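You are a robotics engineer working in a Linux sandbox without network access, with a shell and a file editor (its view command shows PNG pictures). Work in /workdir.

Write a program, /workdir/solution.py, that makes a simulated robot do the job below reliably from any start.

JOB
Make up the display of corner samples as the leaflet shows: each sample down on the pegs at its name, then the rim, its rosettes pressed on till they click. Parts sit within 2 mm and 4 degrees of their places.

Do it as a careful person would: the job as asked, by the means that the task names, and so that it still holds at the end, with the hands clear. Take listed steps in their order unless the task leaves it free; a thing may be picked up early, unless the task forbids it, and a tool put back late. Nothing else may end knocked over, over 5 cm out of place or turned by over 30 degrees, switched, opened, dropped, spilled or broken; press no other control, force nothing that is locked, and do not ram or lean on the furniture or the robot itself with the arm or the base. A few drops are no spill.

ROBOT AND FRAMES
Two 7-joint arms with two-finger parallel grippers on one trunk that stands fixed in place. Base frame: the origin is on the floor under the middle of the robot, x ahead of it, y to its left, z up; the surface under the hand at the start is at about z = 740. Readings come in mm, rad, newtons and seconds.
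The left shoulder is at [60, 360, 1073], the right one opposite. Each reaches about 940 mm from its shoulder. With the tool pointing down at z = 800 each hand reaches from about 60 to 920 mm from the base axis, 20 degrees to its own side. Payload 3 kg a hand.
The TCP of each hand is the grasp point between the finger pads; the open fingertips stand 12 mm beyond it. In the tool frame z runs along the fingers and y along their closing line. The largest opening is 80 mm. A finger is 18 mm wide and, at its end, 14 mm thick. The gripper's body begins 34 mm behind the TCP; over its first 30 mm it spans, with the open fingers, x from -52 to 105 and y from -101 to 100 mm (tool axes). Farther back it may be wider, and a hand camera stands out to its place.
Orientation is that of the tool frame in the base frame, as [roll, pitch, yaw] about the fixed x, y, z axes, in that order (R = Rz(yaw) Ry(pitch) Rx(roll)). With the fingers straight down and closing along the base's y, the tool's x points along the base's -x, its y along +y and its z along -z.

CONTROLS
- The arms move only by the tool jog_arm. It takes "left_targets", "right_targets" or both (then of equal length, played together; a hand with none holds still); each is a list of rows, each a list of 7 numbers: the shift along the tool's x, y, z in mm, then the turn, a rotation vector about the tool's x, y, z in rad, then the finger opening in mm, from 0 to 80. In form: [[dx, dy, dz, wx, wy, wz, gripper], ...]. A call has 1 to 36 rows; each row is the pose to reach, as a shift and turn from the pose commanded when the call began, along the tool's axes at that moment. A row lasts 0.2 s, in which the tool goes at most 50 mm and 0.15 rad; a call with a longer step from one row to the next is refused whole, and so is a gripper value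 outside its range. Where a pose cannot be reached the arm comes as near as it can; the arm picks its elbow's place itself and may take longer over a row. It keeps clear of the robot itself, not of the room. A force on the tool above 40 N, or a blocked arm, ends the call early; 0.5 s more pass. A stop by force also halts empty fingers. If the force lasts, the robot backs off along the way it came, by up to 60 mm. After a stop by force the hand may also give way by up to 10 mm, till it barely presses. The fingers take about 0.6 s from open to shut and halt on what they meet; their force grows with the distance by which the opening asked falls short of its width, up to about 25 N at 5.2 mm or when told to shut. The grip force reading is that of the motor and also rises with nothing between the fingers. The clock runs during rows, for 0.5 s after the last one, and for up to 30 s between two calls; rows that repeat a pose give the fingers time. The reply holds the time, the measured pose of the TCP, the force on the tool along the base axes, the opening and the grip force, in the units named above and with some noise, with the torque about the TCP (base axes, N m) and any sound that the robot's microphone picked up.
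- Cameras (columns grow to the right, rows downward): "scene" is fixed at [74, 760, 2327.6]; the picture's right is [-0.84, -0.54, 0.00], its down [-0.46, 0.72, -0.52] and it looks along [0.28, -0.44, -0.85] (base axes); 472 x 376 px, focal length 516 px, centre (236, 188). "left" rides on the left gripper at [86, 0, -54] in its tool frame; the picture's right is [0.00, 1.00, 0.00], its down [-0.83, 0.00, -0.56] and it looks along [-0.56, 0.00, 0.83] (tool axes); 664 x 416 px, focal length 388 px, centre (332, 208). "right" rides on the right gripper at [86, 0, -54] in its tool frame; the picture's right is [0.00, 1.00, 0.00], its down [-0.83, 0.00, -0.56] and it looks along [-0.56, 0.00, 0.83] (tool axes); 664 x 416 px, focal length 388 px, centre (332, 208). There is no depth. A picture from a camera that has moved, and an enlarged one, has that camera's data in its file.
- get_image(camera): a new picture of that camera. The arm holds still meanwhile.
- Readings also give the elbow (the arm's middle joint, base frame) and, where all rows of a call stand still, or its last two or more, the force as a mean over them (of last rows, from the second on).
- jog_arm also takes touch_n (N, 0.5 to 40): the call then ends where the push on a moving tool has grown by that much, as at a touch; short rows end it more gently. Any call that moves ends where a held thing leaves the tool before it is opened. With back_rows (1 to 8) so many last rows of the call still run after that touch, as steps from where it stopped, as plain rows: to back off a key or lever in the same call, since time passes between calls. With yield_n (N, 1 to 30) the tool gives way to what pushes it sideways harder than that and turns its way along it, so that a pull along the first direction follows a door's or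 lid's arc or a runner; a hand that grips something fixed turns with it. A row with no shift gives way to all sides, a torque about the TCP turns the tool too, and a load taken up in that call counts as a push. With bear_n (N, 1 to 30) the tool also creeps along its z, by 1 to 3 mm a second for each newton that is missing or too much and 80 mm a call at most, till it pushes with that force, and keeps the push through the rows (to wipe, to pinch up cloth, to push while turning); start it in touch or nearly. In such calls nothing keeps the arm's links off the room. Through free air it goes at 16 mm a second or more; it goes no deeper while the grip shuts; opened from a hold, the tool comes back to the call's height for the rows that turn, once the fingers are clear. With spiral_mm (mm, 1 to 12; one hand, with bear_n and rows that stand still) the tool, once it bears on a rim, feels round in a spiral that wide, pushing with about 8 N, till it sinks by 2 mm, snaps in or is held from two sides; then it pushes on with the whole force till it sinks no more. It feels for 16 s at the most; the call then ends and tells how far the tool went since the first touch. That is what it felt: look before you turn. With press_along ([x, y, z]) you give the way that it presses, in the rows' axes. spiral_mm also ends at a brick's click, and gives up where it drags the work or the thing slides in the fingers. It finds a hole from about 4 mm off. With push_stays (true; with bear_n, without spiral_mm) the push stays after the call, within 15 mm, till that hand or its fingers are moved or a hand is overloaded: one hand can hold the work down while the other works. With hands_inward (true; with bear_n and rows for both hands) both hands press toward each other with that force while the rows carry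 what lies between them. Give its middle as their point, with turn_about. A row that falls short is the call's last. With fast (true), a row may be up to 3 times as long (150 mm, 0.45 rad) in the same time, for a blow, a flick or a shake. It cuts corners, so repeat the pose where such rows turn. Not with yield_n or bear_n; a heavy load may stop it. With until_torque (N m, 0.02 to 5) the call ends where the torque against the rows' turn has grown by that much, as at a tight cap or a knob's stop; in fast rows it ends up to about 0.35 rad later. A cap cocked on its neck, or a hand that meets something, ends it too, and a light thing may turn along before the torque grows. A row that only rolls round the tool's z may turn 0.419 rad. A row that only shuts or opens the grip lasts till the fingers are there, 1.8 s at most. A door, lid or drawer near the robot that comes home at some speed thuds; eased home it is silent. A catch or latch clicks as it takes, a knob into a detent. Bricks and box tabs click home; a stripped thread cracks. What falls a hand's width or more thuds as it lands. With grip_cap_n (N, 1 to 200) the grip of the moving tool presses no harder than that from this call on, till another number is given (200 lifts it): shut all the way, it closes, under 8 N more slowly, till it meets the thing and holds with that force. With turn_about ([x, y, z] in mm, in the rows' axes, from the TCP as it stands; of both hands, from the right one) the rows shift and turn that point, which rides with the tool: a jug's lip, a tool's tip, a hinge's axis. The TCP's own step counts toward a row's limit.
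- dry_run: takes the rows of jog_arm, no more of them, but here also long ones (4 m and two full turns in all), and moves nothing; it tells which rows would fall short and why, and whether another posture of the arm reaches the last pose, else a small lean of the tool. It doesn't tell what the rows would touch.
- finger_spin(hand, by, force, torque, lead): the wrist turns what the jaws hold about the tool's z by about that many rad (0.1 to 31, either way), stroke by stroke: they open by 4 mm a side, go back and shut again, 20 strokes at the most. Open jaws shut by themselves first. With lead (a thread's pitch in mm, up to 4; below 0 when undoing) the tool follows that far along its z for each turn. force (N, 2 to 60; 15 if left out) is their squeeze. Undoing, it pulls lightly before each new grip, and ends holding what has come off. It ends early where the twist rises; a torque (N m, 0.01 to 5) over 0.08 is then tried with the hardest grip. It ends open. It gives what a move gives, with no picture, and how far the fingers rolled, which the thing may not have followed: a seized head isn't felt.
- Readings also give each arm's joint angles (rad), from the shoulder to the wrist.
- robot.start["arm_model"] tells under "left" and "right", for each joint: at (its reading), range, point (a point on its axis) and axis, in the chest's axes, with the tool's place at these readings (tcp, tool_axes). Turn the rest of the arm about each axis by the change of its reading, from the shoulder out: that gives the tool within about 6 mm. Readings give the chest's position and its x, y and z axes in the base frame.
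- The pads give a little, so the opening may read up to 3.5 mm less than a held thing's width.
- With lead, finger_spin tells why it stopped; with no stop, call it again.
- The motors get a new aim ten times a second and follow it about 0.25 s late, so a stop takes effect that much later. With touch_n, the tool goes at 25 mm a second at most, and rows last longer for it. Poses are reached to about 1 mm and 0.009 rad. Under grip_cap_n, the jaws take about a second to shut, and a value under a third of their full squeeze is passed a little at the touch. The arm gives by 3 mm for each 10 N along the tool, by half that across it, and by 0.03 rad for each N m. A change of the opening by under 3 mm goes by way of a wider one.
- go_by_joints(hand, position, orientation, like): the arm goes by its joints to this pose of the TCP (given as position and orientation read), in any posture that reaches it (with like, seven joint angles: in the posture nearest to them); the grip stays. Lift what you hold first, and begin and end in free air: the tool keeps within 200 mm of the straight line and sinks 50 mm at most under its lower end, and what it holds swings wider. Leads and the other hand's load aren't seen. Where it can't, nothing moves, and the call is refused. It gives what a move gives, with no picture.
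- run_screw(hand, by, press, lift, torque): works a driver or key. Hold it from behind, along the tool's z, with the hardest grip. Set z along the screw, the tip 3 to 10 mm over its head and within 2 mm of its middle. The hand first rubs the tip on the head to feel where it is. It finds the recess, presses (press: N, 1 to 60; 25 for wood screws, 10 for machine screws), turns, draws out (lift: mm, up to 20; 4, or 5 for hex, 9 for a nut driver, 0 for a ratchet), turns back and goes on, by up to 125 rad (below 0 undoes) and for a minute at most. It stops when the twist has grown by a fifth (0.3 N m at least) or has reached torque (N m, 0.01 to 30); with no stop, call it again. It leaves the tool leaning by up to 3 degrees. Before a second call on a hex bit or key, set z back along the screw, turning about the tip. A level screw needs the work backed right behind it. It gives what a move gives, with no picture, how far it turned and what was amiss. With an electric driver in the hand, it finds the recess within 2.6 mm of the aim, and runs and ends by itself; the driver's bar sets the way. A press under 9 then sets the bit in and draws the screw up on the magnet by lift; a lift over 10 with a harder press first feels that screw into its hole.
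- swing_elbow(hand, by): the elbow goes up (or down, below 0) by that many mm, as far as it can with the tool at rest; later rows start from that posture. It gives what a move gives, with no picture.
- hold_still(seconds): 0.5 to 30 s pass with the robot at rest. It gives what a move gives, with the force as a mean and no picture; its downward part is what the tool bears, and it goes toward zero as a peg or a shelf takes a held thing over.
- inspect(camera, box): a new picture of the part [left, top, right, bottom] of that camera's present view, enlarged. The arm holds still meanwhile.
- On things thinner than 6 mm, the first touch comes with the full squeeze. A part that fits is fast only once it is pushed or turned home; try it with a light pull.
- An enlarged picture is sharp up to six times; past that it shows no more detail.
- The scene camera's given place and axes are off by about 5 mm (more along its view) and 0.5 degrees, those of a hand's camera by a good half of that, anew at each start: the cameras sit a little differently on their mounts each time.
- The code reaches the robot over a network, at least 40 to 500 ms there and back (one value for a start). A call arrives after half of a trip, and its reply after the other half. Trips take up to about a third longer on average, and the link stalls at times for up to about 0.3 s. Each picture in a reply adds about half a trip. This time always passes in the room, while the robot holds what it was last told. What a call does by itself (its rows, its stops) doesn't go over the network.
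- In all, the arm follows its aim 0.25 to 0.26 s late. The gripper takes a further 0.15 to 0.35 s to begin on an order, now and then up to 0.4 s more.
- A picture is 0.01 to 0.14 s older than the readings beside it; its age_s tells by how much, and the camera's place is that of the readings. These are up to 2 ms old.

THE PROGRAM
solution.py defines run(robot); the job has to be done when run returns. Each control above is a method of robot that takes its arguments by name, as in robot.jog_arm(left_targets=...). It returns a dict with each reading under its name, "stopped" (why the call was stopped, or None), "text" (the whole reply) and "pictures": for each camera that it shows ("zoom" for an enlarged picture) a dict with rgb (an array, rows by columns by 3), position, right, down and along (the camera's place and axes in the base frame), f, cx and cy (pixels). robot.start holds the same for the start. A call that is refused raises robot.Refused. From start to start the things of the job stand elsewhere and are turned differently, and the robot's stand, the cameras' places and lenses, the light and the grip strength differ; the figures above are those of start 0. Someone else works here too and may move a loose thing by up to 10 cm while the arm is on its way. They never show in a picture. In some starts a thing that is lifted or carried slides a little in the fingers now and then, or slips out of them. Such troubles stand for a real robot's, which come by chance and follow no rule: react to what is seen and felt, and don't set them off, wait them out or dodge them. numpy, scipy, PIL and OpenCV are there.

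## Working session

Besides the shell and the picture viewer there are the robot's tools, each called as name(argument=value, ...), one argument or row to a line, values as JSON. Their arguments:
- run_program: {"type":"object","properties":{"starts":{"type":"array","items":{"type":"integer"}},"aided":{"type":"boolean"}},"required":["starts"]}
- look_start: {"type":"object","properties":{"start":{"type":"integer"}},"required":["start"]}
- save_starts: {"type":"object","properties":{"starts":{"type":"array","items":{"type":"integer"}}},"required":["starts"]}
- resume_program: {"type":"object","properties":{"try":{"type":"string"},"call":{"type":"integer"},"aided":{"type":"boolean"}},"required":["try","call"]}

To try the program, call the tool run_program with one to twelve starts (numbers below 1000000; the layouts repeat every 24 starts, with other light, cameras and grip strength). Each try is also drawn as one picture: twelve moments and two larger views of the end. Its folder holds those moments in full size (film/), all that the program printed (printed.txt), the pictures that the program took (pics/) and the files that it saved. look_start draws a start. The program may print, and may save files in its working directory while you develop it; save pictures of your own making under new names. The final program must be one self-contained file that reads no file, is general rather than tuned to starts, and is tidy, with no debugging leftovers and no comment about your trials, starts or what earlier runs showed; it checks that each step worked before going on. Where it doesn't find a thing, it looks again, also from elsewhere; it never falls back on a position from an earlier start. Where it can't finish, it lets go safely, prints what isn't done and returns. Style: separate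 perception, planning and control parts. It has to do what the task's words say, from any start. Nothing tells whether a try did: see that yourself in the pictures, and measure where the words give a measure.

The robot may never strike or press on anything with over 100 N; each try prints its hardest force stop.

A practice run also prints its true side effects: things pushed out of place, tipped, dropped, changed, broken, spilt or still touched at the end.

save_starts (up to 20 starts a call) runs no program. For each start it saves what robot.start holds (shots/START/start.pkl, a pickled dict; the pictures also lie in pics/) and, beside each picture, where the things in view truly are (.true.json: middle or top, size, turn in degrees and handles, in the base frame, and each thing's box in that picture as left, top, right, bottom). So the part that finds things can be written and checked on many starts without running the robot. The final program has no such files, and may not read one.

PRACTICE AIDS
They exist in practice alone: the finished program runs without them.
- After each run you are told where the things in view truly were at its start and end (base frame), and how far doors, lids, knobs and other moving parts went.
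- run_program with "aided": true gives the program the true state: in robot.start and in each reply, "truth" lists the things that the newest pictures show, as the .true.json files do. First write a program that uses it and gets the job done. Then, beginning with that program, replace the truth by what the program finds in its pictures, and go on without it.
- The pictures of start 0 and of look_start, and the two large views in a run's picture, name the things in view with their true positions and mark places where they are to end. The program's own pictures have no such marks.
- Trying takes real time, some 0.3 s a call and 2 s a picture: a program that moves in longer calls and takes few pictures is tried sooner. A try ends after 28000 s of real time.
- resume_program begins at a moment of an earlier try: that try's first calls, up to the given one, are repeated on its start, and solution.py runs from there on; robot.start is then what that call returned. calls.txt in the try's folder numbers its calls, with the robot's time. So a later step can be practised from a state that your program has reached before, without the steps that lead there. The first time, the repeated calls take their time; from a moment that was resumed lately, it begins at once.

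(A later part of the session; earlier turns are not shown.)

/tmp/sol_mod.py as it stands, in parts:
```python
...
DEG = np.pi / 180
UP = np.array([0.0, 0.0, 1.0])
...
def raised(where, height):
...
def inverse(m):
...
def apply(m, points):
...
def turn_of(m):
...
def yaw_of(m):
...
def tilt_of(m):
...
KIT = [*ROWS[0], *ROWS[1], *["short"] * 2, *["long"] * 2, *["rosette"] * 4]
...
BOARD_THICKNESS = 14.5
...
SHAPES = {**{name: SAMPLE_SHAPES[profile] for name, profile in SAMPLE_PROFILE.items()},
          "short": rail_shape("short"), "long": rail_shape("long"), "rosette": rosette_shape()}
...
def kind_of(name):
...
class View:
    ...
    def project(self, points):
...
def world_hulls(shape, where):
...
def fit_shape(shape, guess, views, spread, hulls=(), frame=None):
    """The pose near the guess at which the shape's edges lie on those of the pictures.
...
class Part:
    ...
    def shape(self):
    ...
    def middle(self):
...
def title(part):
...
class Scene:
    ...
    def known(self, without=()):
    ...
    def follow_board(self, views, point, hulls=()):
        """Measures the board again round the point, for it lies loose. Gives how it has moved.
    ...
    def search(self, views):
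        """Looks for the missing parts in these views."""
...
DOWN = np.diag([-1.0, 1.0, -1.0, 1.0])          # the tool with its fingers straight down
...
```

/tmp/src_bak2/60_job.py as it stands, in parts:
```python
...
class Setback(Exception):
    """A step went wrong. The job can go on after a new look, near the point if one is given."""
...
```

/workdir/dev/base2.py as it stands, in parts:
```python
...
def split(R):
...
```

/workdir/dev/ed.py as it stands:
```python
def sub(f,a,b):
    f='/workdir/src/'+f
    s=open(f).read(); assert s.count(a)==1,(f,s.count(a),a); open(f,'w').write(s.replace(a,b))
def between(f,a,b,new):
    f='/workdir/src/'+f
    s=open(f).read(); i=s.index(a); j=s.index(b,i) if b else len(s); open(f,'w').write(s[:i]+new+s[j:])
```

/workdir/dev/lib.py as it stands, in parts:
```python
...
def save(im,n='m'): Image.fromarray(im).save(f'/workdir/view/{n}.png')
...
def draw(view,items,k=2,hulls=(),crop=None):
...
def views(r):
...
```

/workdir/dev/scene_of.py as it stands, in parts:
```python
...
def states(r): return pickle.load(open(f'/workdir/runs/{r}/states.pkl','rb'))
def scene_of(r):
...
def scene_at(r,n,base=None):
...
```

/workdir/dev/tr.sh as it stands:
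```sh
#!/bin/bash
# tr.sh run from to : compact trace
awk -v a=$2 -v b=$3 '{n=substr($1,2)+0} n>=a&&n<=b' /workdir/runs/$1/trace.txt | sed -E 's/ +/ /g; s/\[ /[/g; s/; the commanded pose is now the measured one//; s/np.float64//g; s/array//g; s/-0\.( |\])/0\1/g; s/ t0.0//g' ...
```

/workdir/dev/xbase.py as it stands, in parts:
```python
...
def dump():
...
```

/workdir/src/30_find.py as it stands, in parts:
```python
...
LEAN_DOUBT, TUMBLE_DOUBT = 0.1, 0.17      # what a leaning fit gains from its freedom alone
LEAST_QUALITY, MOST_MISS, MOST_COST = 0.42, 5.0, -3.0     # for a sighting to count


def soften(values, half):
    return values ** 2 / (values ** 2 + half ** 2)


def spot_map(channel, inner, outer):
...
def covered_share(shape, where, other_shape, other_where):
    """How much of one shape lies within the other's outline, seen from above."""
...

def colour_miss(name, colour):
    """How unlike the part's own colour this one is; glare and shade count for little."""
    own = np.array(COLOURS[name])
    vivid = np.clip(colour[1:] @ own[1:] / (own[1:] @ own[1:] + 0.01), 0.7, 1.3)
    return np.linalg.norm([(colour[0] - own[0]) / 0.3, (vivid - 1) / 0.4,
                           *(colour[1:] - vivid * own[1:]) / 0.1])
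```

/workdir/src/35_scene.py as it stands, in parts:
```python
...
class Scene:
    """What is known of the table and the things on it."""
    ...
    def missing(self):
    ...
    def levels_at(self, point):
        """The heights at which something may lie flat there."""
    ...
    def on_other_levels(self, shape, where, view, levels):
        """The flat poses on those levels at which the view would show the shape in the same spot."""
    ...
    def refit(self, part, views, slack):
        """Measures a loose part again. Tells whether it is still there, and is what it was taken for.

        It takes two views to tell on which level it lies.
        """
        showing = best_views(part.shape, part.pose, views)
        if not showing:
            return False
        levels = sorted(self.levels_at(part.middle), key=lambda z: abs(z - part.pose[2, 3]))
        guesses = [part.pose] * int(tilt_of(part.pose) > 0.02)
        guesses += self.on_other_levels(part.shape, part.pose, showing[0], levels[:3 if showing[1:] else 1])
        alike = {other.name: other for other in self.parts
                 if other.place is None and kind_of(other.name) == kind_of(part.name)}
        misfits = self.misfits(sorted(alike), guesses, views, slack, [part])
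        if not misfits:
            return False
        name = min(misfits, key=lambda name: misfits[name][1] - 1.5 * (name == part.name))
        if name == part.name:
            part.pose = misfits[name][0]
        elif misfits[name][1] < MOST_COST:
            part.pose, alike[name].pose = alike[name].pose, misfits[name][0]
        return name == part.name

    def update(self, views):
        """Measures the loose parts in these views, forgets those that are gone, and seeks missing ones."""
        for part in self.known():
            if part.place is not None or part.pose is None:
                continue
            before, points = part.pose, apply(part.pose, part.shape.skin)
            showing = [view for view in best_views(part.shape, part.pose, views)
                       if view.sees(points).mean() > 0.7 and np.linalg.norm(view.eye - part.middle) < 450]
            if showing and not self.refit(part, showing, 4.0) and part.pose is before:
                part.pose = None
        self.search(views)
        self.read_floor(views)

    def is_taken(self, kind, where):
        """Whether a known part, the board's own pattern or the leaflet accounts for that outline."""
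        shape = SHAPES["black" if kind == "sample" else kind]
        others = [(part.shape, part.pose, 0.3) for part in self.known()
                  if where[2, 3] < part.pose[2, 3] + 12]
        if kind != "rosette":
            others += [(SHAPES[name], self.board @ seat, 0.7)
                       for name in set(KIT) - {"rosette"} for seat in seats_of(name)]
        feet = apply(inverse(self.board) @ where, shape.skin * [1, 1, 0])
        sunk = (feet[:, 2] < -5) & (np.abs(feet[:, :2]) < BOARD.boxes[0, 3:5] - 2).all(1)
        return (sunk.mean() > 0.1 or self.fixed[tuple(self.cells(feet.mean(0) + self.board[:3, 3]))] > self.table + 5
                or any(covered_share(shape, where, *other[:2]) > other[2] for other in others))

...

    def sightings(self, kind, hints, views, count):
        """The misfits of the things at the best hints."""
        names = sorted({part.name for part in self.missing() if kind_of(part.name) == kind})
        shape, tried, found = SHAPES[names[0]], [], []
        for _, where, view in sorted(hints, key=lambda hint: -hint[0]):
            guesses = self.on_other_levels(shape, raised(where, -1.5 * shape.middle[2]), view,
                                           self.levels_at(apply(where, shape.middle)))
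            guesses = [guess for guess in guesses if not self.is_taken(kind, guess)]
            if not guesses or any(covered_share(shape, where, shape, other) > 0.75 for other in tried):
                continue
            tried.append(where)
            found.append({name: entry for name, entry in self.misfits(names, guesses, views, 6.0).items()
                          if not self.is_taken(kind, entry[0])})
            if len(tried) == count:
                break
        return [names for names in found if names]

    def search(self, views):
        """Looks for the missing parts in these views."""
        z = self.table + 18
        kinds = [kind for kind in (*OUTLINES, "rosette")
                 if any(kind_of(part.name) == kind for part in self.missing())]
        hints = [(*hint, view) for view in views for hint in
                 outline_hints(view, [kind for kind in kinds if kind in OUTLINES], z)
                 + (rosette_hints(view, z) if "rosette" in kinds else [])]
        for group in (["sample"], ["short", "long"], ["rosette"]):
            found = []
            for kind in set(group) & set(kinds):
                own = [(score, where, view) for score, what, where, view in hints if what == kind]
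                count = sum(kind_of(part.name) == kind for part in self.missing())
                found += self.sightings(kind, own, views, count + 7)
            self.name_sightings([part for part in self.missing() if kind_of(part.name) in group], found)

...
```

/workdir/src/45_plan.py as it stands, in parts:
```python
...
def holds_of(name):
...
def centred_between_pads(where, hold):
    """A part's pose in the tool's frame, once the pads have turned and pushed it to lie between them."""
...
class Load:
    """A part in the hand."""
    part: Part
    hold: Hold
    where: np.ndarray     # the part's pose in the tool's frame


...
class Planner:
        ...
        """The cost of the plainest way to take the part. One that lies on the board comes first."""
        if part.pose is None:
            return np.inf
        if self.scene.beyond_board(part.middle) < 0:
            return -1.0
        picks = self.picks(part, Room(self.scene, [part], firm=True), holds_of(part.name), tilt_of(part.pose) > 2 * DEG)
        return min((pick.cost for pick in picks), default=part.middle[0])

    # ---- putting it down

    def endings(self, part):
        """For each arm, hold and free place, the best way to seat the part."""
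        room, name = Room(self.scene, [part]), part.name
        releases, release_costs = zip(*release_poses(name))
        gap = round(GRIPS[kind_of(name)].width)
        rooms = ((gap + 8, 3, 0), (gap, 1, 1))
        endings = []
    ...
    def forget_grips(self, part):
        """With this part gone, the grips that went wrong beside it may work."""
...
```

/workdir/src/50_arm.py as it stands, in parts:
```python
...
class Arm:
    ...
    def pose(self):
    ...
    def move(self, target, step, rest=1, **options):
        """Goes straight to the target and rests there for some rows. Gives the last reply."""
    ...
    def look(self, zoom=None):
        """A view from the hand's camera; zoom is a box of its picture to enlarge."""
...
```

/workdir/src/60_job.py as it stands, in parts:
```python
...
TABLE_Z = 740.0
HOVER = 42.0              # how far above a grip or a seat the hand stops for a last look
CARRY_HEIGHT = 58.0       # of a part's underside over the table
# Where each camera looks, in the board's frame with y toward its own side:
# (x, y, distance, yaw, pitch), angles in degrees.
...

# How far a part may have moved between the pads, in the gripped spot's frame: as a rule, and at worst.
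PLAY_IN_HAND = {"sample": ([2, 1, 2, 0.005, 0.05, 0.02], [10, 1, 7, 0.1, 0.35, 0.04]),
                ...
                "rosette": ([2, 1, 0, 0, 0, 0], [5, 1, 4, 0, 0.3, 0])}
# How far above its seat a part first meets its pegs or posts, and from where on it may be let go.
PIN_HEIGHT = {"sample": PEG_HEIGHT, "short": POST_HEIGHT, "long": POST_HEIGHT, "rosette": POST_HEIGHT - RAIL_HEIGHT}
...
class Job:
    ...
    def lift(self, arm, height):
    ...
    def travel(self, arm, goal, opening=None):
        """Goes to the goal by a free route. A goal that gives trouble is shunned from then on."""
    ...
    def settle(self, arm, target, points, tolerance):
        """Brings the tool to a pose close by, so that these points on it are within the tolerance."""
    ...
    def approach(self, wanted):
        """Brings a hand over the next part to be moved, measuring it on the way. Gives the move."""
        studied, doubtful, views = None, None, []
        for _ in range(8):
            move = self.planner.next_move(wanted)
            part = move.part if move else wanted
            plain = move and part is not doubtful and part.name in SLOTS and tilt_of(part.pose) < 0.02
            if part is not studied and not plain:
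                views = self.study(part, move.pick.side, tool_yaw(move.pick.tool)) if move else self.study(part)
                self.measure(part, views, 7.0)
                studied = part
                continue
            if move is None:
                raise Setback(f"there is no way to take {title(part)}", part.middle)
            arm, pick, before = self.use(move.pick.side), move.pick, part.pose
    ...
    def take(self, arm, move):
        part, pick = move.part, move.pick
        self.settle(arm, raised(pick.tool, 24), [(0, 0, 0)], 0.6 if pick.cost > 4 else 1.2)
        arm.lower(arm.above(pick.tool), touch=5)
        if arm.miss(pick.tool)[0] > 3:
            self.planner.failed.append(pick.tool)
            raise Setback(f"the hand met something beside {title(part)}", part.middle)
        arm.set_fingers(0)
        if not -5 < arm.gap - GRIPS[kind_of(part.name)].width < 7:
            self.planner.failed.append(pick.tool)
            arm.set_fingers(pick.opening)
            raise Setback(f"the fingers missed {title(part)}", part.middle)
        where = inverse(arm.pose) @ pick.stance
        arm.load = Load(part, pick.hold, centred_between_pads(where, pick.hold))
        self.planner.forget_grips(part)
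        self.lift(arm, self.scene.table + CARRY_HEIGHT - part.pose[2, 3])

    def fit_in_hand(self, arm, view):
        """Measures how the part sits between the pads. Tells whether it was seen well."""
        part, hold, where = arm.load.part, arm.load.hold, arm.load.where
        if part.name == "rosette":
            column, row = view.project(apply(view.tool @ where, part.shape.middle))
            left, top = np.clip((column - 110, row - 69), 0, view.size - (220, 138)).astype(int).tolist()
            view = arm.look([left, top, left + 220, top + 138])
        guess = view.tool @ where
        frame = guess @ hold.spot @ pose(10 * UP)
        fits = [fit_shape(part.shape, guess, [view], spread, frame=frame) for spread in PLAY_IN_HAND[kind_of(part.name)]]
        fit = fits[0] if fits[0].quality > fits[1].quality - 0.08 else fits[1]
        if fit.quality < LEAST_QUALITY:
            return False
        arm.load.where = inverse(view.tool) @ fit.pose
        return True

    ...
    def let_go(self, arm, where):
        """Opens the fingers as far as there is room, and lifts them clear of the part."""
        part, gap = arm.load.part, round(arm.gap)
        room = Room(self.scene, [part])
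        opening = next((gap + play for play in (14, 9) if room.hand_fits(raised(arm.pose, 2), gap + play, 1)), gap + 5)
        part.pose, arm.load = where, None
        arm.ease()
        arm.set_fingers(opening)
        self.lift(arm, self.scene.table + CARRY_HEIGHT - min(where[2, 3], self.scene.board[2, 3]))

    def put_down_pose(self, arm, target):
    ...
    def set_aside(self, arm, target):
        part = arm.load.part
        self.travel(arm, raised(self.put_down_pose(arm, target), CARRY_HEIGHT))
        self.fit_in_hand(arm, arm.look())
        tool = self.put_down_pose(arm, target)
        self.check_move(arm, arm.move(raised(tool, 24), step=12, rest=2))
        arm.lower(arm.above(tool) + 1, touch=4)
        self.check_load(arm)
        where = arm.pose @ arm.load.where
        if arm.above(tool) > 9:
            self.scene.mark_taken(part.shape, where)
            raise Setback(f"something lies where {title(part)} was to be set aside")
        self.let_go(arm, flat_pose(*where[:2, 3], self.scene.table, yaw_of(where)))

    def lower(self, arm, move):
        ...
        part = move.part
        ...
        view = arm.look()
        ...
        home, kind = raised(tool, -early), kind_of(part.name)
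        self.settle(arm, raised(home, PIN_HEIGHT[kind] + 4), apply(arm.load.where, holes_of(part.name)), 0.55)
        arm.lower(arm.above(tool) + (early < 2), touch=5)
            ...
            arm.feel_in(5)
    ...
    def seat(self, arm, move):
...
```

```bash
cd /workdir; cat > /tmp/e2.py <<'EOF'
from ed import *
sub('30_find.py','''LEAST_QUALITY, MOST_MISS, MOST_COST = 0.42, 5.0, -3.0     # for a sighting to count
''','''LEAST_QUALITY, MOST_MISS, MOST_COST = 0.42, 5.0, -3.0     # for a sighting to count
# How far a part may have moved between the pads, in the gripped spot's frame: as a rule, and at worst.
PLAY_IN_HAND = {"sample": ([2, 1, 2, 0.005, 0.05, 0.02], [10, 1, 7, 0.1, 0.35, 0.04]),
                "short": ([0, 1, 3, 0.005, 0.04, 0.01], [0, 2, 6, 0.3, 0.2, 0.02]),
                "long": ([0, 1, 3, 0.005, 0.04, 0.01], [0, 2, 6, 0.3, 0.2, 0.02]),
                "rosette": ([2, 1, 0, 0, 0, 0], [5, 1, 4, 0, 0.3, 0])}
''')
sub('30_find.py','''def colour_miss(''','''def held_fit(name, pivot, where, gripped, view):
    """The fit of a part between the pads, where it may have slid down and drooped.

    pivot: a frame between the pads, in the part's; where, gripped: the part in the tool's frame, last and at first.
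    """
    def fit_from(start, spread):
        return fit_shape(SHAPES[name], view.tool @ start, [view], spread, frame=view.tool @ start @ pivot)

    usual, worst = PLAY_IN_HAND[kind_of(name)]
    fit, others = fit_from(where, usual), [fit_from(where, worst)]
    if name != "rosette" and max(fit.quality, others[0].quality) < 0.82:
        heavy_side = np.copysign(1, apply(inverse(pivot), SHAPES[name].middle)[0])
        slips = [pose(-sink * UP, (0, heavy_side * droop * DEG, 0)) for sink in (0, 4, 8) for droop in range(-8, 41, 8)]
        others += [fit_from(gripped @ pivot @ slip @ inverse(pivot), np.multiply(usual, [1.5, 1, 1.5, 6, 2, 1]))
                   for slip in slips]
    best = max(others, key=lambda other: other.quality)
    return best if best.quality > fit.quality + 0.06 else fit


def colour_miss(''')
between('60_job.py','# How far a part may have moved between','# How far above its seat','')
between('60_job.py','    def fit_in_hand(','    # ---- putting it down','''    def fit_in_hand(self, arm, view):
        """Measures how the part sits between the pads. Tells whether it was seen well."""
        load = arm.load
        if load.part.name == "rosette":
            column, row = view.project(apply(view.tool @ load.where, load.part.shape.middle))
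            left, top = np.clip((column - 110, row - 69), 0, view.size - (220, 138)).astype(int).tolist()
            view = arm.look([left, top, left + 220, top + 138])
        fit = held_fit(load.part.name, load.hold.spot @ pose(10 * UP), load.where, load.gripped, view)
        if fit.quality > LEAST_QUALITY:
            load.where = inverse(view.tool) @ fit.pose
        return fit.quality > LEAST_QUALITY

''')
sub('45_plan.py','''    where: np.ndarray     # the part's pose in the tool's frame
''','''    gripped: np.ndarray   # the part's pose in the tool's frame when it was taken
    where: np.ndarray     # and now

    def has_slipped(self):
        """Whether it has slid or turned between the pads by too much to be seated so."""
        pivot = self.hold.spot @ pose(10 * UP)
        slip = inverse(self.gripped @ pivot) @ self.where @ pivot
        return slip[2, 3] < -5 or np.linalg.norm(turn_of(slip)) > 8 * DEG
''')
EOF
dev/py /tmp/e2.py; cat > dev/t_ih.py <<'EOF'
from lib import *
import re
def cases(r):
    name=None
    for line in open(f'/workdir/runs/{r}/trace.txt'):
        m=re.search(r'MOVE (\w+) .* spot \[(.*?)\] lean (\d+)',line)
        if m: name=m.group(1); spot=np.array(m.group(2).split(),float); lean=int(m.group(3)); k=0
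        m=re.search(r'inhand (\w+) d \[(.*?)\] r \[(.*?)\] \[(.*?)\] pic (\d+)',line)
        if m and name!='rosette' and lean==0: yield name,spot,int(m.group(5)),m.group(4),k; k+=1
for r in sys.argv[1:]:
    V=views(r)
    for name,spot,n,q,k in cases(r):
        if min(map(float,q.split(',')))>.82 : continue
        hs=[h for h in holds_of(name) if np.allclose(h.spot[:2,3],spot,atol=.2) and tilt_of(h.tool@DOWN)<.01]
        best=None;t0=time.time()
        for h in hs[:1]:
            g=inverse(h.tool); p=h.spot@pose(10*UP); f=held_fit(name,p,g,g,V[n]); s=inverse(g@p)@inverse(V[n].tool)@f.pose@p
            if abs(s[:3,3]).max()>2.8 or np.linalg.norm(turn_of(s))>3*DEG or f.quality<.66: print(r,name,k,n,q,'->',round(f.quality,2),s[:3,3],turn_of(s)/DEG,round(time.time()-t0,1),flush=True)
EOF
(dev/py t_ih.py 038_start44 038_start40 038_start42 038_start24 > /tmp/a.txt 2>&1 & sleep 2; dev/py t_ih.py 033_start27 033_start35 033_start41 033_start24 > /tmp/b.txt 2>&1; wait); cat /tmp/a.txt /tmp/b.txt
```

```text
038_start44 gold 0 18 0.53, 0.48 -> 0.87 [  0.06   0.03 -11.69] [  1.8  -19.62   0.72] 0.8
038_start44 gold 1 19 0.7, 0.73 -> 0.87 [-2.11 -0.17 -9.33] [ 0.36  0.03 -0.  ] 0.8
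038_start44 gold 2 20 0.68, 0.67 -> 0.86 [-2.29 -0.22 -9.19] [-0.27  0.35 -0.06] 0.8
038_start44 gold 3 21 0.74, 0.69 -> 0.84 [-2.02 -0.05 -6.04] [ 1.39  3.71 -0.01] 0.8
038_start44 orange 0 30 0.93, 0.81 -> 0.26 [10.06  0.68 -3.6 ] [-1.31 24.13  0.47] 0.5
038_start40 silver 0 16 0.64, 0.53 -> 0.64 [ 1.33 -0.57  0.03] [ 0.03 -0.93 -0.39] 0.9
038_start40 orange 0 24 0.92, 0.72 -> 0.2 [15.01 -0.14 -2.37] [-1.46  8.43  1.14] 0.6
038_start40 pink 0 38 0.73, 0.6 -> 0.73 [-0.73 -0.52  2.91] [ 0.05 -0.64  0.1 ] 0.9
038_start24 silver 0 55 0.73, 0.63 -> 0.74 [-0.53 -0.15 -0.46] [-0.   -3.6  -0.05] 0.8
033_start27 walnut 0 35 0.91, 0.65 -> 0.28 [ 2.84 -0.01  0.53] [ 0.01  0.62 -0.32] 0.4
033_start27 short 0 94 0.89, 0.79 -> 0.94 [ 0.    0.12 -0.09] [-0.01  3.54  0.02] 0.1
033_start35 orange 0 23 0.94, 0.79 -> 0.93 [-1.35 -0.13  2.92] [ 0.02 -0.45 -0.41] 0.1
```

```bash
cd /workdir; cat > /tmp/e3.py <<'EOF'
from ed import *
sub('45_plan.py','slip[2, 3] < -5 or','slip[2, 3] < -6 or')
sub('60_job.py','''HOVER = 42.0              # how far above a grip or a seat the hand stops for a last look
CARRY_HEIGHT = 58.0       # of a part's underside over the table
''','''HOVER = 42.0              # how far above a grip the hand stops for a last look
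CARRY_HEIGHT = {"sample": 71.0, "short": 58.0, "long": 58.0, "rosette": 57.0}       # over the table
''')
sub('60_job.py','''        where = inverse(arm.pose) @ pick.stance
        arm.load = Load(part, pick.hold, centred_between_pads(where, pick.hold))
        self.planner.forget_grips(part)
        self.lift(arm, self.scene.table + CARRY_HEIGHT - part.pose[2, 3])
''','''        where = centred_between_pads(inverse(arm.pose) @ pick.stance, pick.hold)
        arm.load = Load(part, pick.hold, where, where)
        self.planner.forget_grips(part)
        self.lift(arm, self.scene.table + CARRY_HEIGHT[kind_of(part.name)] - part.pose[2, 3])
        if part.name != "rosette":      # it could droop onto its neighbours
            self.fit_in_hand(arm, arm.look())
''')
sub('60_job.py','''        self.lift(arm, self.scene.table + CARRY_HEIGHT - min(where[2, 3], self.scene.board[2, 3]))
''','''        self.lift(arm, self.scene.board[2, 3] + HOVER - min(where[2, 3], self.scene.board[2, 3]))
''')
sub('60_job.py','''        self.travel(arm, raised(self.put_down_pose(arm, target), CARRY_HEIGHT))
''','''        self.travel(arm, raised(self.put_down_pose(arm, target), CARRY_HEIGHT[kind_of(part.name)]))
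''')
between('60_job.py','''        part = move.part
        self.travel(arm, raised(move.target @ inverse(arm.load.where), HOVER))''','''        self.settle(arm, raised(home''','''        part, kind = move.part, kind_of(move.part.name)
        if not arm.load.has_slipped():
            self.travel(arm, raised(move.target @ inverse(arm.load.where), CARRY_HEIGHT[kind] - BOARD_THICKNESS))
        view = arm.look()
        if not self.fit_in_hand(arm, view) or arm.load.has_slipped():
            raise Setback(f"{title(part)} sits askew in the fingers")
        held = world_hulls(part.shape, view.tool @ arm.load.where)
        move.target = self.scene.follow_board([view], apply(move.target, part.shape.middle), held) @ move.target
        tool = move.target @ inverse(arm.load.where)
        early = move.target[2, 3] - self.scene.seat(part.name, move.place)[2, 3]
        home = raised(tool, -early)
''')
EOF
dev/py /tmp/e3.py; grep -n "def lower" -A22 src/60_job.py
```

```text
268:    def lower(self, arm, move):
269-        """Lowers the held part onto its pegs or posts. Gives how far above its seat it stops."""
270-        part, kind = move.part, kind_of(move.part.name)
271-        if not arm.load.has_slipped():
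272-            self.travel(arm, raised(move.target @ inverse(arm.load.where), CARRY_HEIGHT[kind] - BOARD_THICKNESS))
273-        view = arm.look()
274-        if not self.fit_in_hand(arm, view) or arm.load.has_slipped():
275-            raise Setback(f"{title(part)} sits askew in the fingers")
276-        held = world_hulls(part.shape, view.tool @ arm.load.where)
277-        move.target = self.scene.follow_board([view], apply(move.target, part.shape.middle), held) @ move.target
278-        tool = move.target @ inverse(arm.load.where)
279-        early = move.target[2, 3] - self.scene.seat(part.name, move.place)[2, 3]
280-        home = raised(tool, -early)
281-        self.settle(arm, raised(home, PIN_HEIGHT[kind] + 4), apply(arm.load.where, holes_of(part.name)), 0.55)
282-        arm.lower(arm.above(tool) + (early < 2), touch=5)
283-        if early < 2 and ON_ITS_PINS[kind] < arm.above(home) < PIN_HEIGHT[kind] + 2.5:
284-            arm.feel_in(5)
285-        self.check_load(arm)
286-        return arm.above(home)
287-
288-    def snap_on(self, arm, height):
289-        """Presses the held rosette, which is that far above its seat, home. Tells whether it has clicked."""
290-        arm.move(raised(arm.pose, -height - 7), step=1, touch_n=24)
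```

```bash
cd /workdir; cat > /tmp/e4.py <<'EOF'
from ed import *
sub('60_job.py','''        if not arm.load.has_slipped():
            self.travel(arm, raised(move.target @ inverse(arm.load.where), CARRY_HEIGHT[kind] - BOARD_THICKNESS))
''','''        self.travel(arm, raised(move.target @ inverse(arm.load.where), CARRY_HEIGHT[kind] - BOARD_THICKNESS))
''')
sub('60_job.py','''        if part.name != "rosette":      # it could droop onto its neighbours
            self.fit_in_hand(arm, arm.look())
''','''        if part.name != "rosette":      # it may have drooped, and would then sweep others along
            self.fit_in_hand(arm, arm.look())
        if move.place is not None and arm.load.has_slipped():
            raise Setback(f"{title(part)} has slid in the fingers")
''')
EOF
dev/py /tmp/e4.py; dev/tr.sh 038_start44 109 400 210
```

```text
[109] RECOVER the gold sample does not go onto its place
[112] inhand True d [0.5 0.3 -5.8] r [0.06, 5.33, 0.08] [0.86, 0.88] pic 22
[119] refit gold True [0 -0.8 0 ] r[0. 0. 0.3] q0.85 pics [23]
[119] MOVE gold left [453.5 70.9 739.7] y-179.7 spot [70. 9.] lean 0 open 34 off [0. 0.] c0.0 spare60 -> 0 [721.8 132.5 754.2] y-135.2 t 213.2
[123] took gap 16.9 twist 137 q7 136 elbow [176. 260. 1364.]
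[125] inhand True d [-0.7 0.2 0.5] r [0.06, -0.54, 0.14] [0.86, 0.74] pic 24
[125] board [-0.6 2. ] 2.7 0.83
[127] lowered -0.5 F [-1.2 0.2 2.6] xy [0.4 0.2] al (1, 0.54)
[130] sits gold True (('[0.3 0.1 0 ] r[0 0 -0.2]', 0.84), 0.84, [25])
[134] refit green True [0. -0.3 0 ] r[0. 0 0] q0.84 pics [26]
[134] MOVE green right [607.6 -304. 750.7] y133.4 spot [70. 9.] lean 0 open 34 off [0. 0] c0.0 spare75 -> None [453.5 -177.3 739.7] y90.0 t 241.0
[138] !! 248.7 stopped in row 7 (right hand): the held thing left the tool {}
[138] RECOVER the green sample slipped out of the fingers
[143] refit blue True [-0.2 -0.2 0. ] r[0. 0. -0.1] q0.74 pics [27, 28]
[143] refit orange True [0.5 0 0 ] r[0 0 0.1] q0.75 pics [28, 27]
[143] refit long True [0.1 0.3 0. ] r[0 0 0] q0.75 pics [28]
[143] refit long True [-0.3 0.1 0. ] r[0. 0 0] q0.81 pics [28]
[143] find_missing (([566.6, -302.8, 806.3]),) ['green'] -> [('green', '[603. -299.7 750.7] y133.3')] pic 29
[146] refit orange True [-0.8 0.4 0 ] r[0 0. 0.1] q0.81 pics [29]
[146] MOVE orange right [652.7 -304.7 750.7] y133.6 spot [9. 70.] lean 0 open 24 off [0. 0.] c5.6 spare82 -> None [465.1 -104.3 739.7] y135.0 t 268.2
[151] took gap 17.2 twist 42 q7 41 elbow [265. -360. 1327.]
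[153] inhand True d [-0.4 -0.1 0.9] r [-0.0, 0.27, 0.03] [0.93, 0.81] pic 30
[160] refit blue True [0.3 0.2 0 ] r[0. 0. 0.1] q0.77 pics [31]
[160] MOVE blue right [698.7 -306.2 750.7] y133.4 spot [70. 9.] lean 0 open 34 off [0 0.] c0.0 spare95 -> None [453.5 2.7 739.7] y90.0 t 291.6
[164] took gap 17.4 twist 124 q7 122 elbow [290. -328. 1304.]
[166] inhand True d [-0.2 -0.3 0.4] r [-0.01, 0.06, -0.12] [0.88, 0.88] pic 32
[173] refit black True [0.4 0 0. ] r[0. 0. -0.2] q0.85 pics [33]
[173] MOVE black right [744.3 -307.8 750.7] y133.2 spot [70. 9.] lean 0 open 34 off [0. 0.] c0.0 spare100 -> 0 [721. 89. 754.2] y-135.0 t 313.6
[178] took gap 17.4 twist 125 q7 123 elbow [313. -328. 1278.]
[180] inhand True d [0.3 0. -0.2] r [0.02, 0.46, -0.5] [0.87, 0.61] pic 34
[180] board [0 0.] -0.2 0.77
[186] lowered -0.3 F [0.5 -0.7 -0.2] xy [-0.5 0.2] al (5, 0.72)
[189] sits black True (('[-0.2 0.3 0 ] r[0 0 -0.2]', 0.83), 0.83, [35])
[197] refit pink False q0.12 pics [37, 38]
[197] RECOVER the pink sample is not where it was
[201] refit red False q0.25 pics [39, 40]
[201] refit walnut False q0.20 pics [40, 39]
[201] refit pink False q0.16 pics [39, 40]
[201] refit short True [0 0.1 0. ] r[0. 0. 0] q0.68 pics [39, 40]
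[201] refit rosette True [0.1 -0.5 0 ] r[0 0 0.] q0.78 pics [39]
[201] find_missing (([638.7, 264. , 759.7]),) [] -> [] pic 41
[207] refit plum False q0.26 pics [42, 43]
[207] RECOVER the plum sample is not where it was
[211] refit red False q0.78 pics [45, 44]
[211] refit walnut True [0. 0 0] r[0. 0. 0] q0.78 pics [45, 44]
[211] refit plum False q0.28 pics [44, 45]
[211] refit pink True [0 0.3 0 ] r[0. 0 0.1] q0.76 pics [45, 44]
[211] refit short True [-0.6 0.1 0. ] r[0 0 0] q0.70 pics [45]
[211] refit rosette True [0.1 0.2 0. ] r[0. 0 0] q0.72 pics [45, 44]
[211] refit rosette True [-0.4 0.9 0. ] r[0 0 0.] q0.72 pics [44, 45]
[211] find_missing (([775.2, 264.1, 759.7]),) [] -> [] pic 46
[217] refit red False q0.54 pics [47, 48]
[217] RECOVER the red sample is not where it was
[221] refit walnut True [-2.4 -3.4 -7. ] r[0 0 0.2] q0.55 pics [50, 49]
[221] refit pink True [-0.1 -0.5 0 ] r[0 0. 0] q0.80 pics [49]
[221] refit rosette True [-0.4 0 0 ] r[0 0. 0] q0.74 pics [49]
[221] find_missing (([712.6, 55. , 777.2]),) [] -> [] pic 51
[223] refit plum True [0.2 -0.3 0 ] r[0 0 0] q0.91 pics [51]
[223] MOVE plum left [826.9 284.7 750.7] y151.3 spot [9. 70.] lean 0 open 34 off [0. 0] c0.0 spare62 -> None [375.1 90.9 739.7] y135.0 t 424.0
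[226] RECOVER the hand met something beside the plum sample
[231] refit red False q0.72 pics [53, 52]
[231] refit walnut True [0 0. 0] r[0. 0. 0] q0.72 pics [53, 52]
[231] refit plum True [-0.2 0.2 0. ] r[0 0 0.2] q0.80 pics [53, 52]
[231] refit pink True [0. 0.4 0. ] r[0. 0 0] q0.72 pics [53, 52]
[231] refit short True [0.3 0. 0 ] r[0 0. 0] q0.70 pics [53]
[231] refit rosette True [0.3 -0.3 0. ] r[0. 0 0] q0.71 pics [53, 52]
[231] refit rosette True [-0.1 -0.3 0. ] r[0 0. 0.] q0.70 pics [52, 53]
[231] find_missing (([788.9, 273.6, 759.7]),) [] -> [] pic 54
[237] refit red False q0.66 pics [55, 56]
[237] RECOVER the red sample is not where it was
[241] refit walnut True [-0.1 -0.3 0. ] r[0 0 -0.3] q0.82 pics [57, 58]
[241] refit pink True [0 0.2 0 ] r[0 0. 0] q0.82 pics [58]
[241] find_missing (([717.7, 48.8, 770.2]),) [] -> [] pic 59
[243] refit plum True [0.1 0. 0 ] r[0. 0. 0] q0.78 pics [59]
[243] MOVE plum left [826.7 285. 750.7] y151.4 spot [70. 9.] lean 0 open 34 off [0. 0.] c0.6 spare96 -> None [453.6 287.8 739.7] y90.0 t 462.0
[245] RECOVER the hand met something beside the plum sample
[250] refit red False q0.73 pics [61, 60]
[250] refit walnut True [0 0. 0.] r[0 0 0.] q0.73 pics [61, 60]
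[250] refit plum True [-0.1 0.1 0. ] r[0 0 0.] q0.80 pics [61, 60]
[250] refit pink True [0 -0.1 0. ] r[0. 0 0] q0.73 pics [61, 60]
[250] refit short True [-0.1 0.1 0 ] r[0. 0 0] q0.70 pics [61]
[250] refit rosette True [-0.1 0.2 0 ] r[0 0 0] q0.72 pics [61, 60]
[250] refit rosette True [0 0.1 0 ] r[0. 0. 0.] q0.70 pics [60, 61]
[250] find_missing (([788.8, 273.8, 759.7]),) [] -> [] pic 62
[256] refit red False q0.63 pics [63, 64]
[256] RECOVER the red sample is not where it was
[260] refit walnut True [0.1 -0.1 0. ] r[0 0 -0.4] q0.85 pics [66, 65]
[260] refit pink True [0. 0.2 0 ] r[0 0. 0] q0.83 pics [66]
[260] refit rosette True [0 0. 0] r[0 0. 0] q0.79 pics [65]
[260] find_missing (([720.6, 49.6, 763.2]),) [] -> [] pic 67
[264] refit short True [0.5 -0.1 0. ] r[0 0. 0.] q0.71 pics [67, 68]
[267] refit short True [0. 0 0] r[0. 0 0.] q0.70 pics [69, 67, 68]
[267] MOVE short left [665.3 359.3 750.7] y0.0 spot [0. 0.] lean 0 open 38 off [0. 0.] c0.0 spare98 -> None [320.5 75.9 739.7] y-90.0 t 504.3
[271] took gap 21.2 twist 0 q7 0 elbow [299. 358. 1295.]
[273] inhand True d [0. -0.1 -0.5] r [-0.0, 0.01, 0.02] [0.97, 0.97] pic 70
[280] refit plum True [0.1 -0.2 0 ] r[0. 0. 0.1] q0.80 pics [71]
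[280] MOVE plum left [826.7 284.9 750.7] y151.5 spot [70. 9.] lean 0 open 34 off [0. 0.] c0.6 spare96 -> None [453.6 287.8 739.7] y90.0 t 529.6
[282] RECOVER the hand met something beside the plum sample
[287] refit red False q0.73 pics [73, 72]
[287] refit walnut True [0. 0. 0.] r[0 0 0.] q0.73 pics [73, 72]
[287] refit plum True [0.1 0. 0. ] r[0 0. 0.1] q0.84 pics [73, 72]
[287] refit pink True [0.1 -0.4 0. ] r[0. 0 0.1] q0.73 pics [73, 72]
[287] refit rosette True [0.3 -0.2 0. ] r[0. 0 0] q0.75 pics [73, 72]
[287] refit rosette True [0.2 -0.1 0 ] r[0. 0 0] q0.74 pics [72, 73]
[287] find_missing (([788.8, 273.6, 759.7]),) [] -> [] pic 74
[293] refit red False q0.63 pics [75, 76]
[293] RECOVER the red sample is not where it was
[297] refit red False q0.83 pics [78]
[297] refit walnut True [1.6 0.3 0. ] r[0 0. 0.1] q0.83 pics [78]
[297] refit pink True [-0.3 0.3 0 ] r[0 0. -0.1] q0.83 pics [78]
[297] find_missing (([720.6, 49.7, 763.2]),) [] -> [] pic 79
[303] refit red False q0.69 pics [80, 81]
[303] RECOVER the end
[304] END real 474 in calls 294 cpu 124
```

```bash
cd /workdir; cat > /tmp/t1.py <<'EOF'
from scene_of import *
r='038_start44'; V=views(r); st=states(r); print(list(st))
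sc=scene_of(r); pickle.dump(sc,open('/tmp/sc44.pkl','wb'))
for n in (197,207,217):
    sc=scene_at(r,n,sc)
    print(n,[(p.name,p.middle.round().tolist(),round(yaw_of(p.pose)/DEG)) for p in sc.known() if p.name in ('red','walnut','pink','plum','black','gold')])
    if n==207: save(np.vstack([np.hstack([draw(V[k],[(p.shape,p.pose,p.name) for p in sc.known()],k=1) for k in ks]) for ks in ((39,40),(44,45))]))
EOF
dev/py /tmp/t1.py; ls runs/038_start44; grep -n "red\|brown\|purple\|pink" runs/038_start44/printed.txt | tail -5
```

```text
[56, 109, 130, 138, 189, 197, 207, 217, 226, 237, 245, 256, 282, 293, 303]
197 [('gold', [721.0, 95.0, 763.0], -135), ('black', [721.0, 49.0, 763.0], -135), ('red', [730.0, 264.0, 760.0], 135), ('walnut', [684.0, 264.0, 760.0], 135), ('plum', [775.0, 264.0, 760.0], 135), ('pink', [639.0, 264.0, 760.0], 135)]
207 [('gold', [721.0, 95.0, 763.0], -135), ('black', [721.0, 49.0, 763.0], -135), ('red', [716.0, 246.0, 760.0], -171), ('walnut', [713.0, 55.0, 777.0], -135), ('plum', [775.0, 264.0, 760.0], 135), ('pink', [699.0, 222.0, 760.0], -168)]
217 [('gold', [721.0, 95.0, 763.0], -135), ('black', [721.0, 49.0, 763.0], -135), ('red', [715.0, 246.0, 760.0], -171), ('walnut', [720.0, 52.0, 777.0], -135), ('plum', [789.0, 274.0, 760.0], 151), ('pink', [699.0, 222.0, 760.0], -168)]
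calls.txt
film
film.png
log.pkl
moves.txt
pics
printed.txt
solution.py
states.pkl
trace.txt
9:Setback: the red sample is not where it was.
11:Setback: the red sample is not where it was.
12:Setback: the red sample is not where it was.
13:Stopped: the red sample could not be seated.
14:Not done: the red sample, the white sample, the green sample, the walnut sample, the blue sample, the silver sample, the orange sample, the plum sample, the pine sample, the pink sample, a short rail, a short rail, a long rail, a long rail, a rosette, a rosette, a rosette, a rosette.
```

View /workdir/view/m.png

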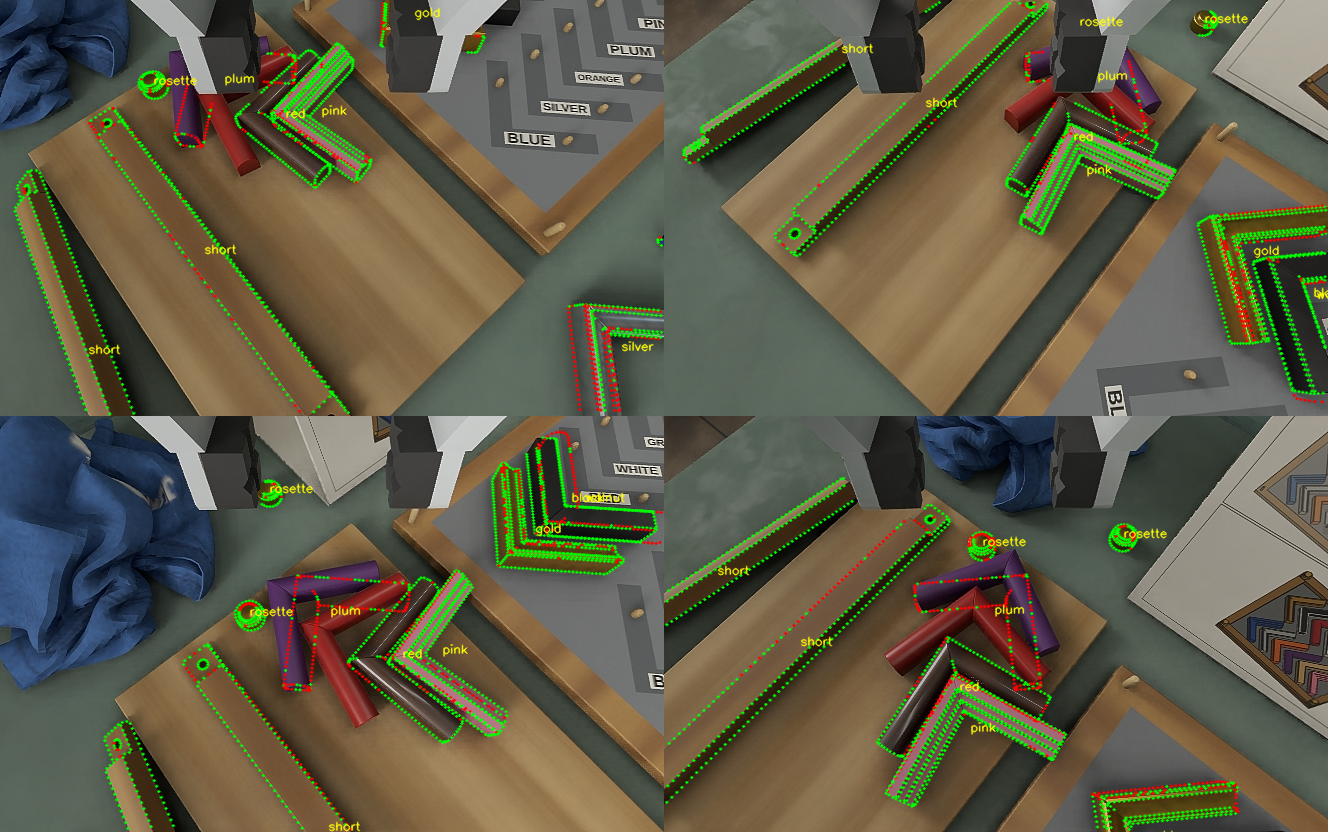

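```bash
cd /workdir; nproc; cat > /tmp/e5.py <<'EOF'
from ed import *
between('35_scene.py','        if not misfits:\n            return False','    def update(self','''        if not misfits:
            return False
        name = min(misfits, key=lambda name: misfits[name][1] - NAME_DOUBT * (name == part.name))
        where, cost = misfits[name]
        if self.is_known(part.shape, where, [part, alike[name]]):
            return False
        if name == part.name:
            part.pose = where
        elif cost < MOST_COST:
            part.pose, alike[name].pose = None, where
        return name == part.name

''')
sub('35_scene.py','''            before, points = part.pose, apply(part.pose, part.shape.skin)
''','''            points = apply(part.pose, part.shape.skin)
''')
sub('35_scene.py','''            if showing and not self.refit(part, showing, 4.0) and part.pose is before:
''','''            if showing and not self.refit(part, showing, 4.0):
''')
sub('35_scene.py','''    def is_taken(self, kind, where):''','''    def is_known(self, shape, where, without=()):
        """Whether a known part has just that outline."""
        return any(min(covered_share(shape, where, part.shape, part.pose),
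                       covered_share(part.shape, part.pose, shape, where)) > 0.7 for part in self.known(without))

    def is_taken(self, kind, where):''')
between('35_scene.py','    def sightings(self','    def search(self','''    def sightings(self, kind, hints, views, count):
        """The misfits of the things at the best hints, under the names that suit them best."""
        names = sorted({name for name in KIT if kind_of(name) == kind})
        shape, tried, found = SHAPES[names[0]], [], []
        for _, where, view in sorted(hints, key=lambda hint: -hint[0]):
            levels = self.on_other_levels(shape, raised(where, -1.5 * shape.middle[2]), view,
                                          self.levels_at(apply(where, shape.middle)))
            guesses = [guess for guess in levels if not self.is_taken(kind, guess)]
            if (not guesses or any(self.is_known(shape, guess) for guess in levels)
                    or any(covered_share(shape, where, shape, other) > 0.75 for other in tried)):
                continue
            tried.append(where)
            misfits = self.misfits(names, guesses, views, 6.0)
            least = min((cost for _, cost in misfits.values()), default=0)
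            found.append({name: (place, cost) for name, (place, cost) in misfits.items()
                          if cost < least + NAME_DOUBT and not self.is_taken(kind, place)})
            if len(tried) == count:
                break
        return [names for names in found if names]

''')
sub('30_find.py','''# How far a part may have moved between''','''NAME_DOUBT = 1.5      # how much worse than the best name a thing's own may suit it
# How far a part may have moved between''')
EOF
dev/py /tmp/e5.py; cat > /tmp/t2.py <<'EOF'
from scene_of import *
r='038_start44'; V=views(r); sc=scene_at(r,197,pickle.load(open('/tmp/sc44.pkl','rb')))
def show(t): print(t,[(p.name,None if p.pose is None else (p.middle.round().tolist(),round(yaw_of(p.pose)/DEG))) for p in sc.parts if p.name in ('red','walnut','pink','plum')],flush=True)
for ks in ((39,40),(44,45),(52,53)):
    sc.update([V[k] for k in ks]); show(ks)
sc=scene_at(r,217,sc)
for ks in ((49,50),(52,53),(60,61)):
    sc.update([V[k] for k in ks]); show(ks)
EOF
dev/py /tmp/t2.py &
cat > dev/t_surv.py <<'EOF'
from scene_of import *
_n=Scene.name_sightings; OUT=[]
def ns(self,wanted,found):
    _n(self,wanted,found)
    for p in wanted:
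        for names in found:
            if p.name in names and names[p.name][0] is p.pose:
                m=names[p.name][1]-min(c for _,c in names.values())
                if m>0: OUT.append((p.name,min(names,key=lambda n:names[n][1]),round(m,1)))
Scene.name_sightings=ns
for r in sys.argv[1:]:
    OUT.clear(); t0=time.time(); sc=scene_of(r); st=states(r); old=st[min(st)]['parts']
    bad=[n for n,w,_ in old if w is not None and not any(p.name==n and p.pose is not None and np.linalg.norm(p.middle-apply(w,p.shape.middle))<5 for p in sc.parts)]
    print(r,round(time.time()-t0),'missing',[p.name for p in sc.missing()],'was',[n for n,w,_ in old if w is None],'differs',bad,OUT,flush=True)
EOF
sleep 3; dev/py t_surv.py 038_start24 038_start40 038_start42 038_start44 033_start27 033_start35 033_start41; wait; ls runs | tr '\n' ' '
```

```text
2
(39, 40) [('red', None), ('walnut', ([716.0, 246.0, 760.0], -171)), ('plum', ([775.0, 264.0, 760.0], 135)), ('pink', ([699.0, 222.0, 760.0], -168))]
(44, 45) [('red', ([751.0, 266.0, 760.0], 169)), ('walnut', ([715.0, 246.0, 760.0], -171)), ('plum', ([789.0, 274.0, 760.0], 151)), ('pink', ([699.0, 222.0, 760.0], -168))]
(52, 53) [('red', ([751.0, 266.0, 760.0], 169)), ('walnut', ([715.0, 246.0, 760.0], -171)), ('plum', ([789.0, 274.0, 760.0], 151)), ('pink', ([699.0, 222.0, 760.0], -168))]
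(49, 50) [('red', ([715.0, 246.0, 760.0], -171)), ('walnut', ([775.0, 223.0, 749.0], 0)), ('plum', ([789.0, 274.0, 760.0], 151)), ('pink', ([699.0, 221.0, 760.0], -168))]
(52, 53) [('red', ([751.0, 266.0, 760.0], 169)), ('walnut', ([715.0, 246.0, 760.0], -171)), ('plum', ([789.0, 274.0, 760.0], 151)), ('pink', ([699.0, 222.0, 760.0], -168))]
(60, 61) [('red', ([751.0, 266.0, 760.0], 169)), ('walnut', ([715.0, 246.0, 760.0], -171)), ('plum', ([789.0, 274.0, 760.0], 151)), ('pink', ([699.0, 222.0, 760.0], -168))]
038_start24 61 missing [] was [] differs [] []
038_start40 59 missing [] was [] differs [] []
038_start42 57 missing [] was [] differs [] []
038_start44 52 missing [] was [] differs [] []
033_start27 48 missing [] was [] differs [] []
033_start35 57 missing [] was [] differs [] []
033_start41 51 missing [] was [] differs [] []
002_start1 004_start0 005_start0 006_start0 007_start0 008_start0 009_start0 009_start16 009_start18 009_start19 009_start2 009_start20 009_start21 009_start22 009_start4 009_start5 009_start6 009_start7 010_start0 011_start0 012_start0 013_start0 014_start0 015_start0 016_start0 017_start0 018_start0 019_start1 019_start3 019_start8 019_start9 020_start3 021_start3 022_start10 022_start11 022_start12 022_start9 023_start13 023_start14 023_start15 023_start17 023_start23 024_start11 025_start11 026_start1 026_start11 026_start22 026_start9 027_start22 028_start1 029_start9 030_start11 031_start0 032_start0 032_start12 033_start24 033_start27 033_start35 033_start41 034_start35 035_start35 036_start35 037_start35 038_start24 038_start40 038_start42 038_start44 
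```

```bash
cd /workdir; cat > /tmp/t2.py <<'EOF'
from scene_of import *
r='038_start44'; V=views(r); sc=scene_at(r,217,pickle.load(open('/tmp/sc44.pkl','rb')))
_m=Scene.misfits
def m(self,names,*a,**k):
    o=_m(self,names,*a,**k); print({n:(apply(w,SHAPES[n].middle).round().tolist(),round(yaw_of(w)/DEG),round(tilt_of(w)/DEG),round(c,1)) for n,(w,c) in o.items()}); return o
Scene.misfits=m
sc.update([V[k] for k in (49,50)])
save(np.hstack([draw(V[k],[(p.shape,p.pose,p.name) for p in sc.known() if p.name=='walnut'],k=1) for k in (49,50)]))
EOF
dev/py /tmp/t2.py | cut -c1-250; grep -n "COLOURS" -A8 src/10_kit.py | head -20
```

```text
{'green': ([717.0, 49.0, 770.0], -135, 0, np.float64(-1.4)), 'pine': ([717.0, 49.0, 770.0], -135, 0, np.float64(-1.8)), 'silver': ([717.0, 49.0, 770.0], -135, 0, np.float64(-1.1)), 'walnut': ([718.0, 49.0, 770.0], -135, 0, np.float64(-4.2))}
{'pink': ([699.0, 221.0, 760.0], -168, 0, np.float64(-8.8)), 'plum': ([699.0, 221.0, 760.0], -168, 0, np.float64(-2.8)), 'red': ([699.0, 221.0, 760.0], -168, 0, np.float64(-2.7)), 'silver': ([699.0, 221.0, 760.0], -168, 0, np.float64(-2.2)), 'walnut'
{'rosette': ([903.0, 228.0, 746.0], 0, 0, np.float64(-8.0))}
{}
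{}
{'walnut': ([775.0, 223.0, 749.0], 0, 0, np.float64(-3.5))}
{}
{}
{'red': ([750.0, 266.0, 760.0], 169, 0, np.float64(-9.5))}
{}
{}
24:COLOURS = {"gold": (-0.25, 0.26, -0.9), "black": (-0.88, 0.05, -0.04), "red": (-0.4, 0.95, -0.08),
25-           "white": (0.35, 0.02, -0.04), "green": (-0.43, -0.48, -0.4), "walnut": (-0.47, 0.22, -0.13),
26-           "blue": (-0.35, -0.27, 0.48), "silver": (0.17, -0.01, -0.01), "orange": (-0.25, 0.56, -0.76),
27-           "plum": (-0.29, 0.41, 0.47), "pine": (0.12, 0.17, -0.36), "pink": (0.25, 0.36, 0.1),
28-           "short": (-0.2, 0.26, -0.39), "long": (-0.2, 0.26, -0.39), "rosette": (-0.6, 0.18, -0.75)}
29-KIT = [*ROWS[0], *ROWS[1], *["short"] * 2, *["long"] * 2, *["rosette"] * 4]
30-
31-RAIL_WIDTH, RAIL_HEIGHT, RAIL_BEVEL = 22.0, 14.0, 0.17
32-RAIL_LENGTH = {"short": 304.0, "long": 364.0}
```

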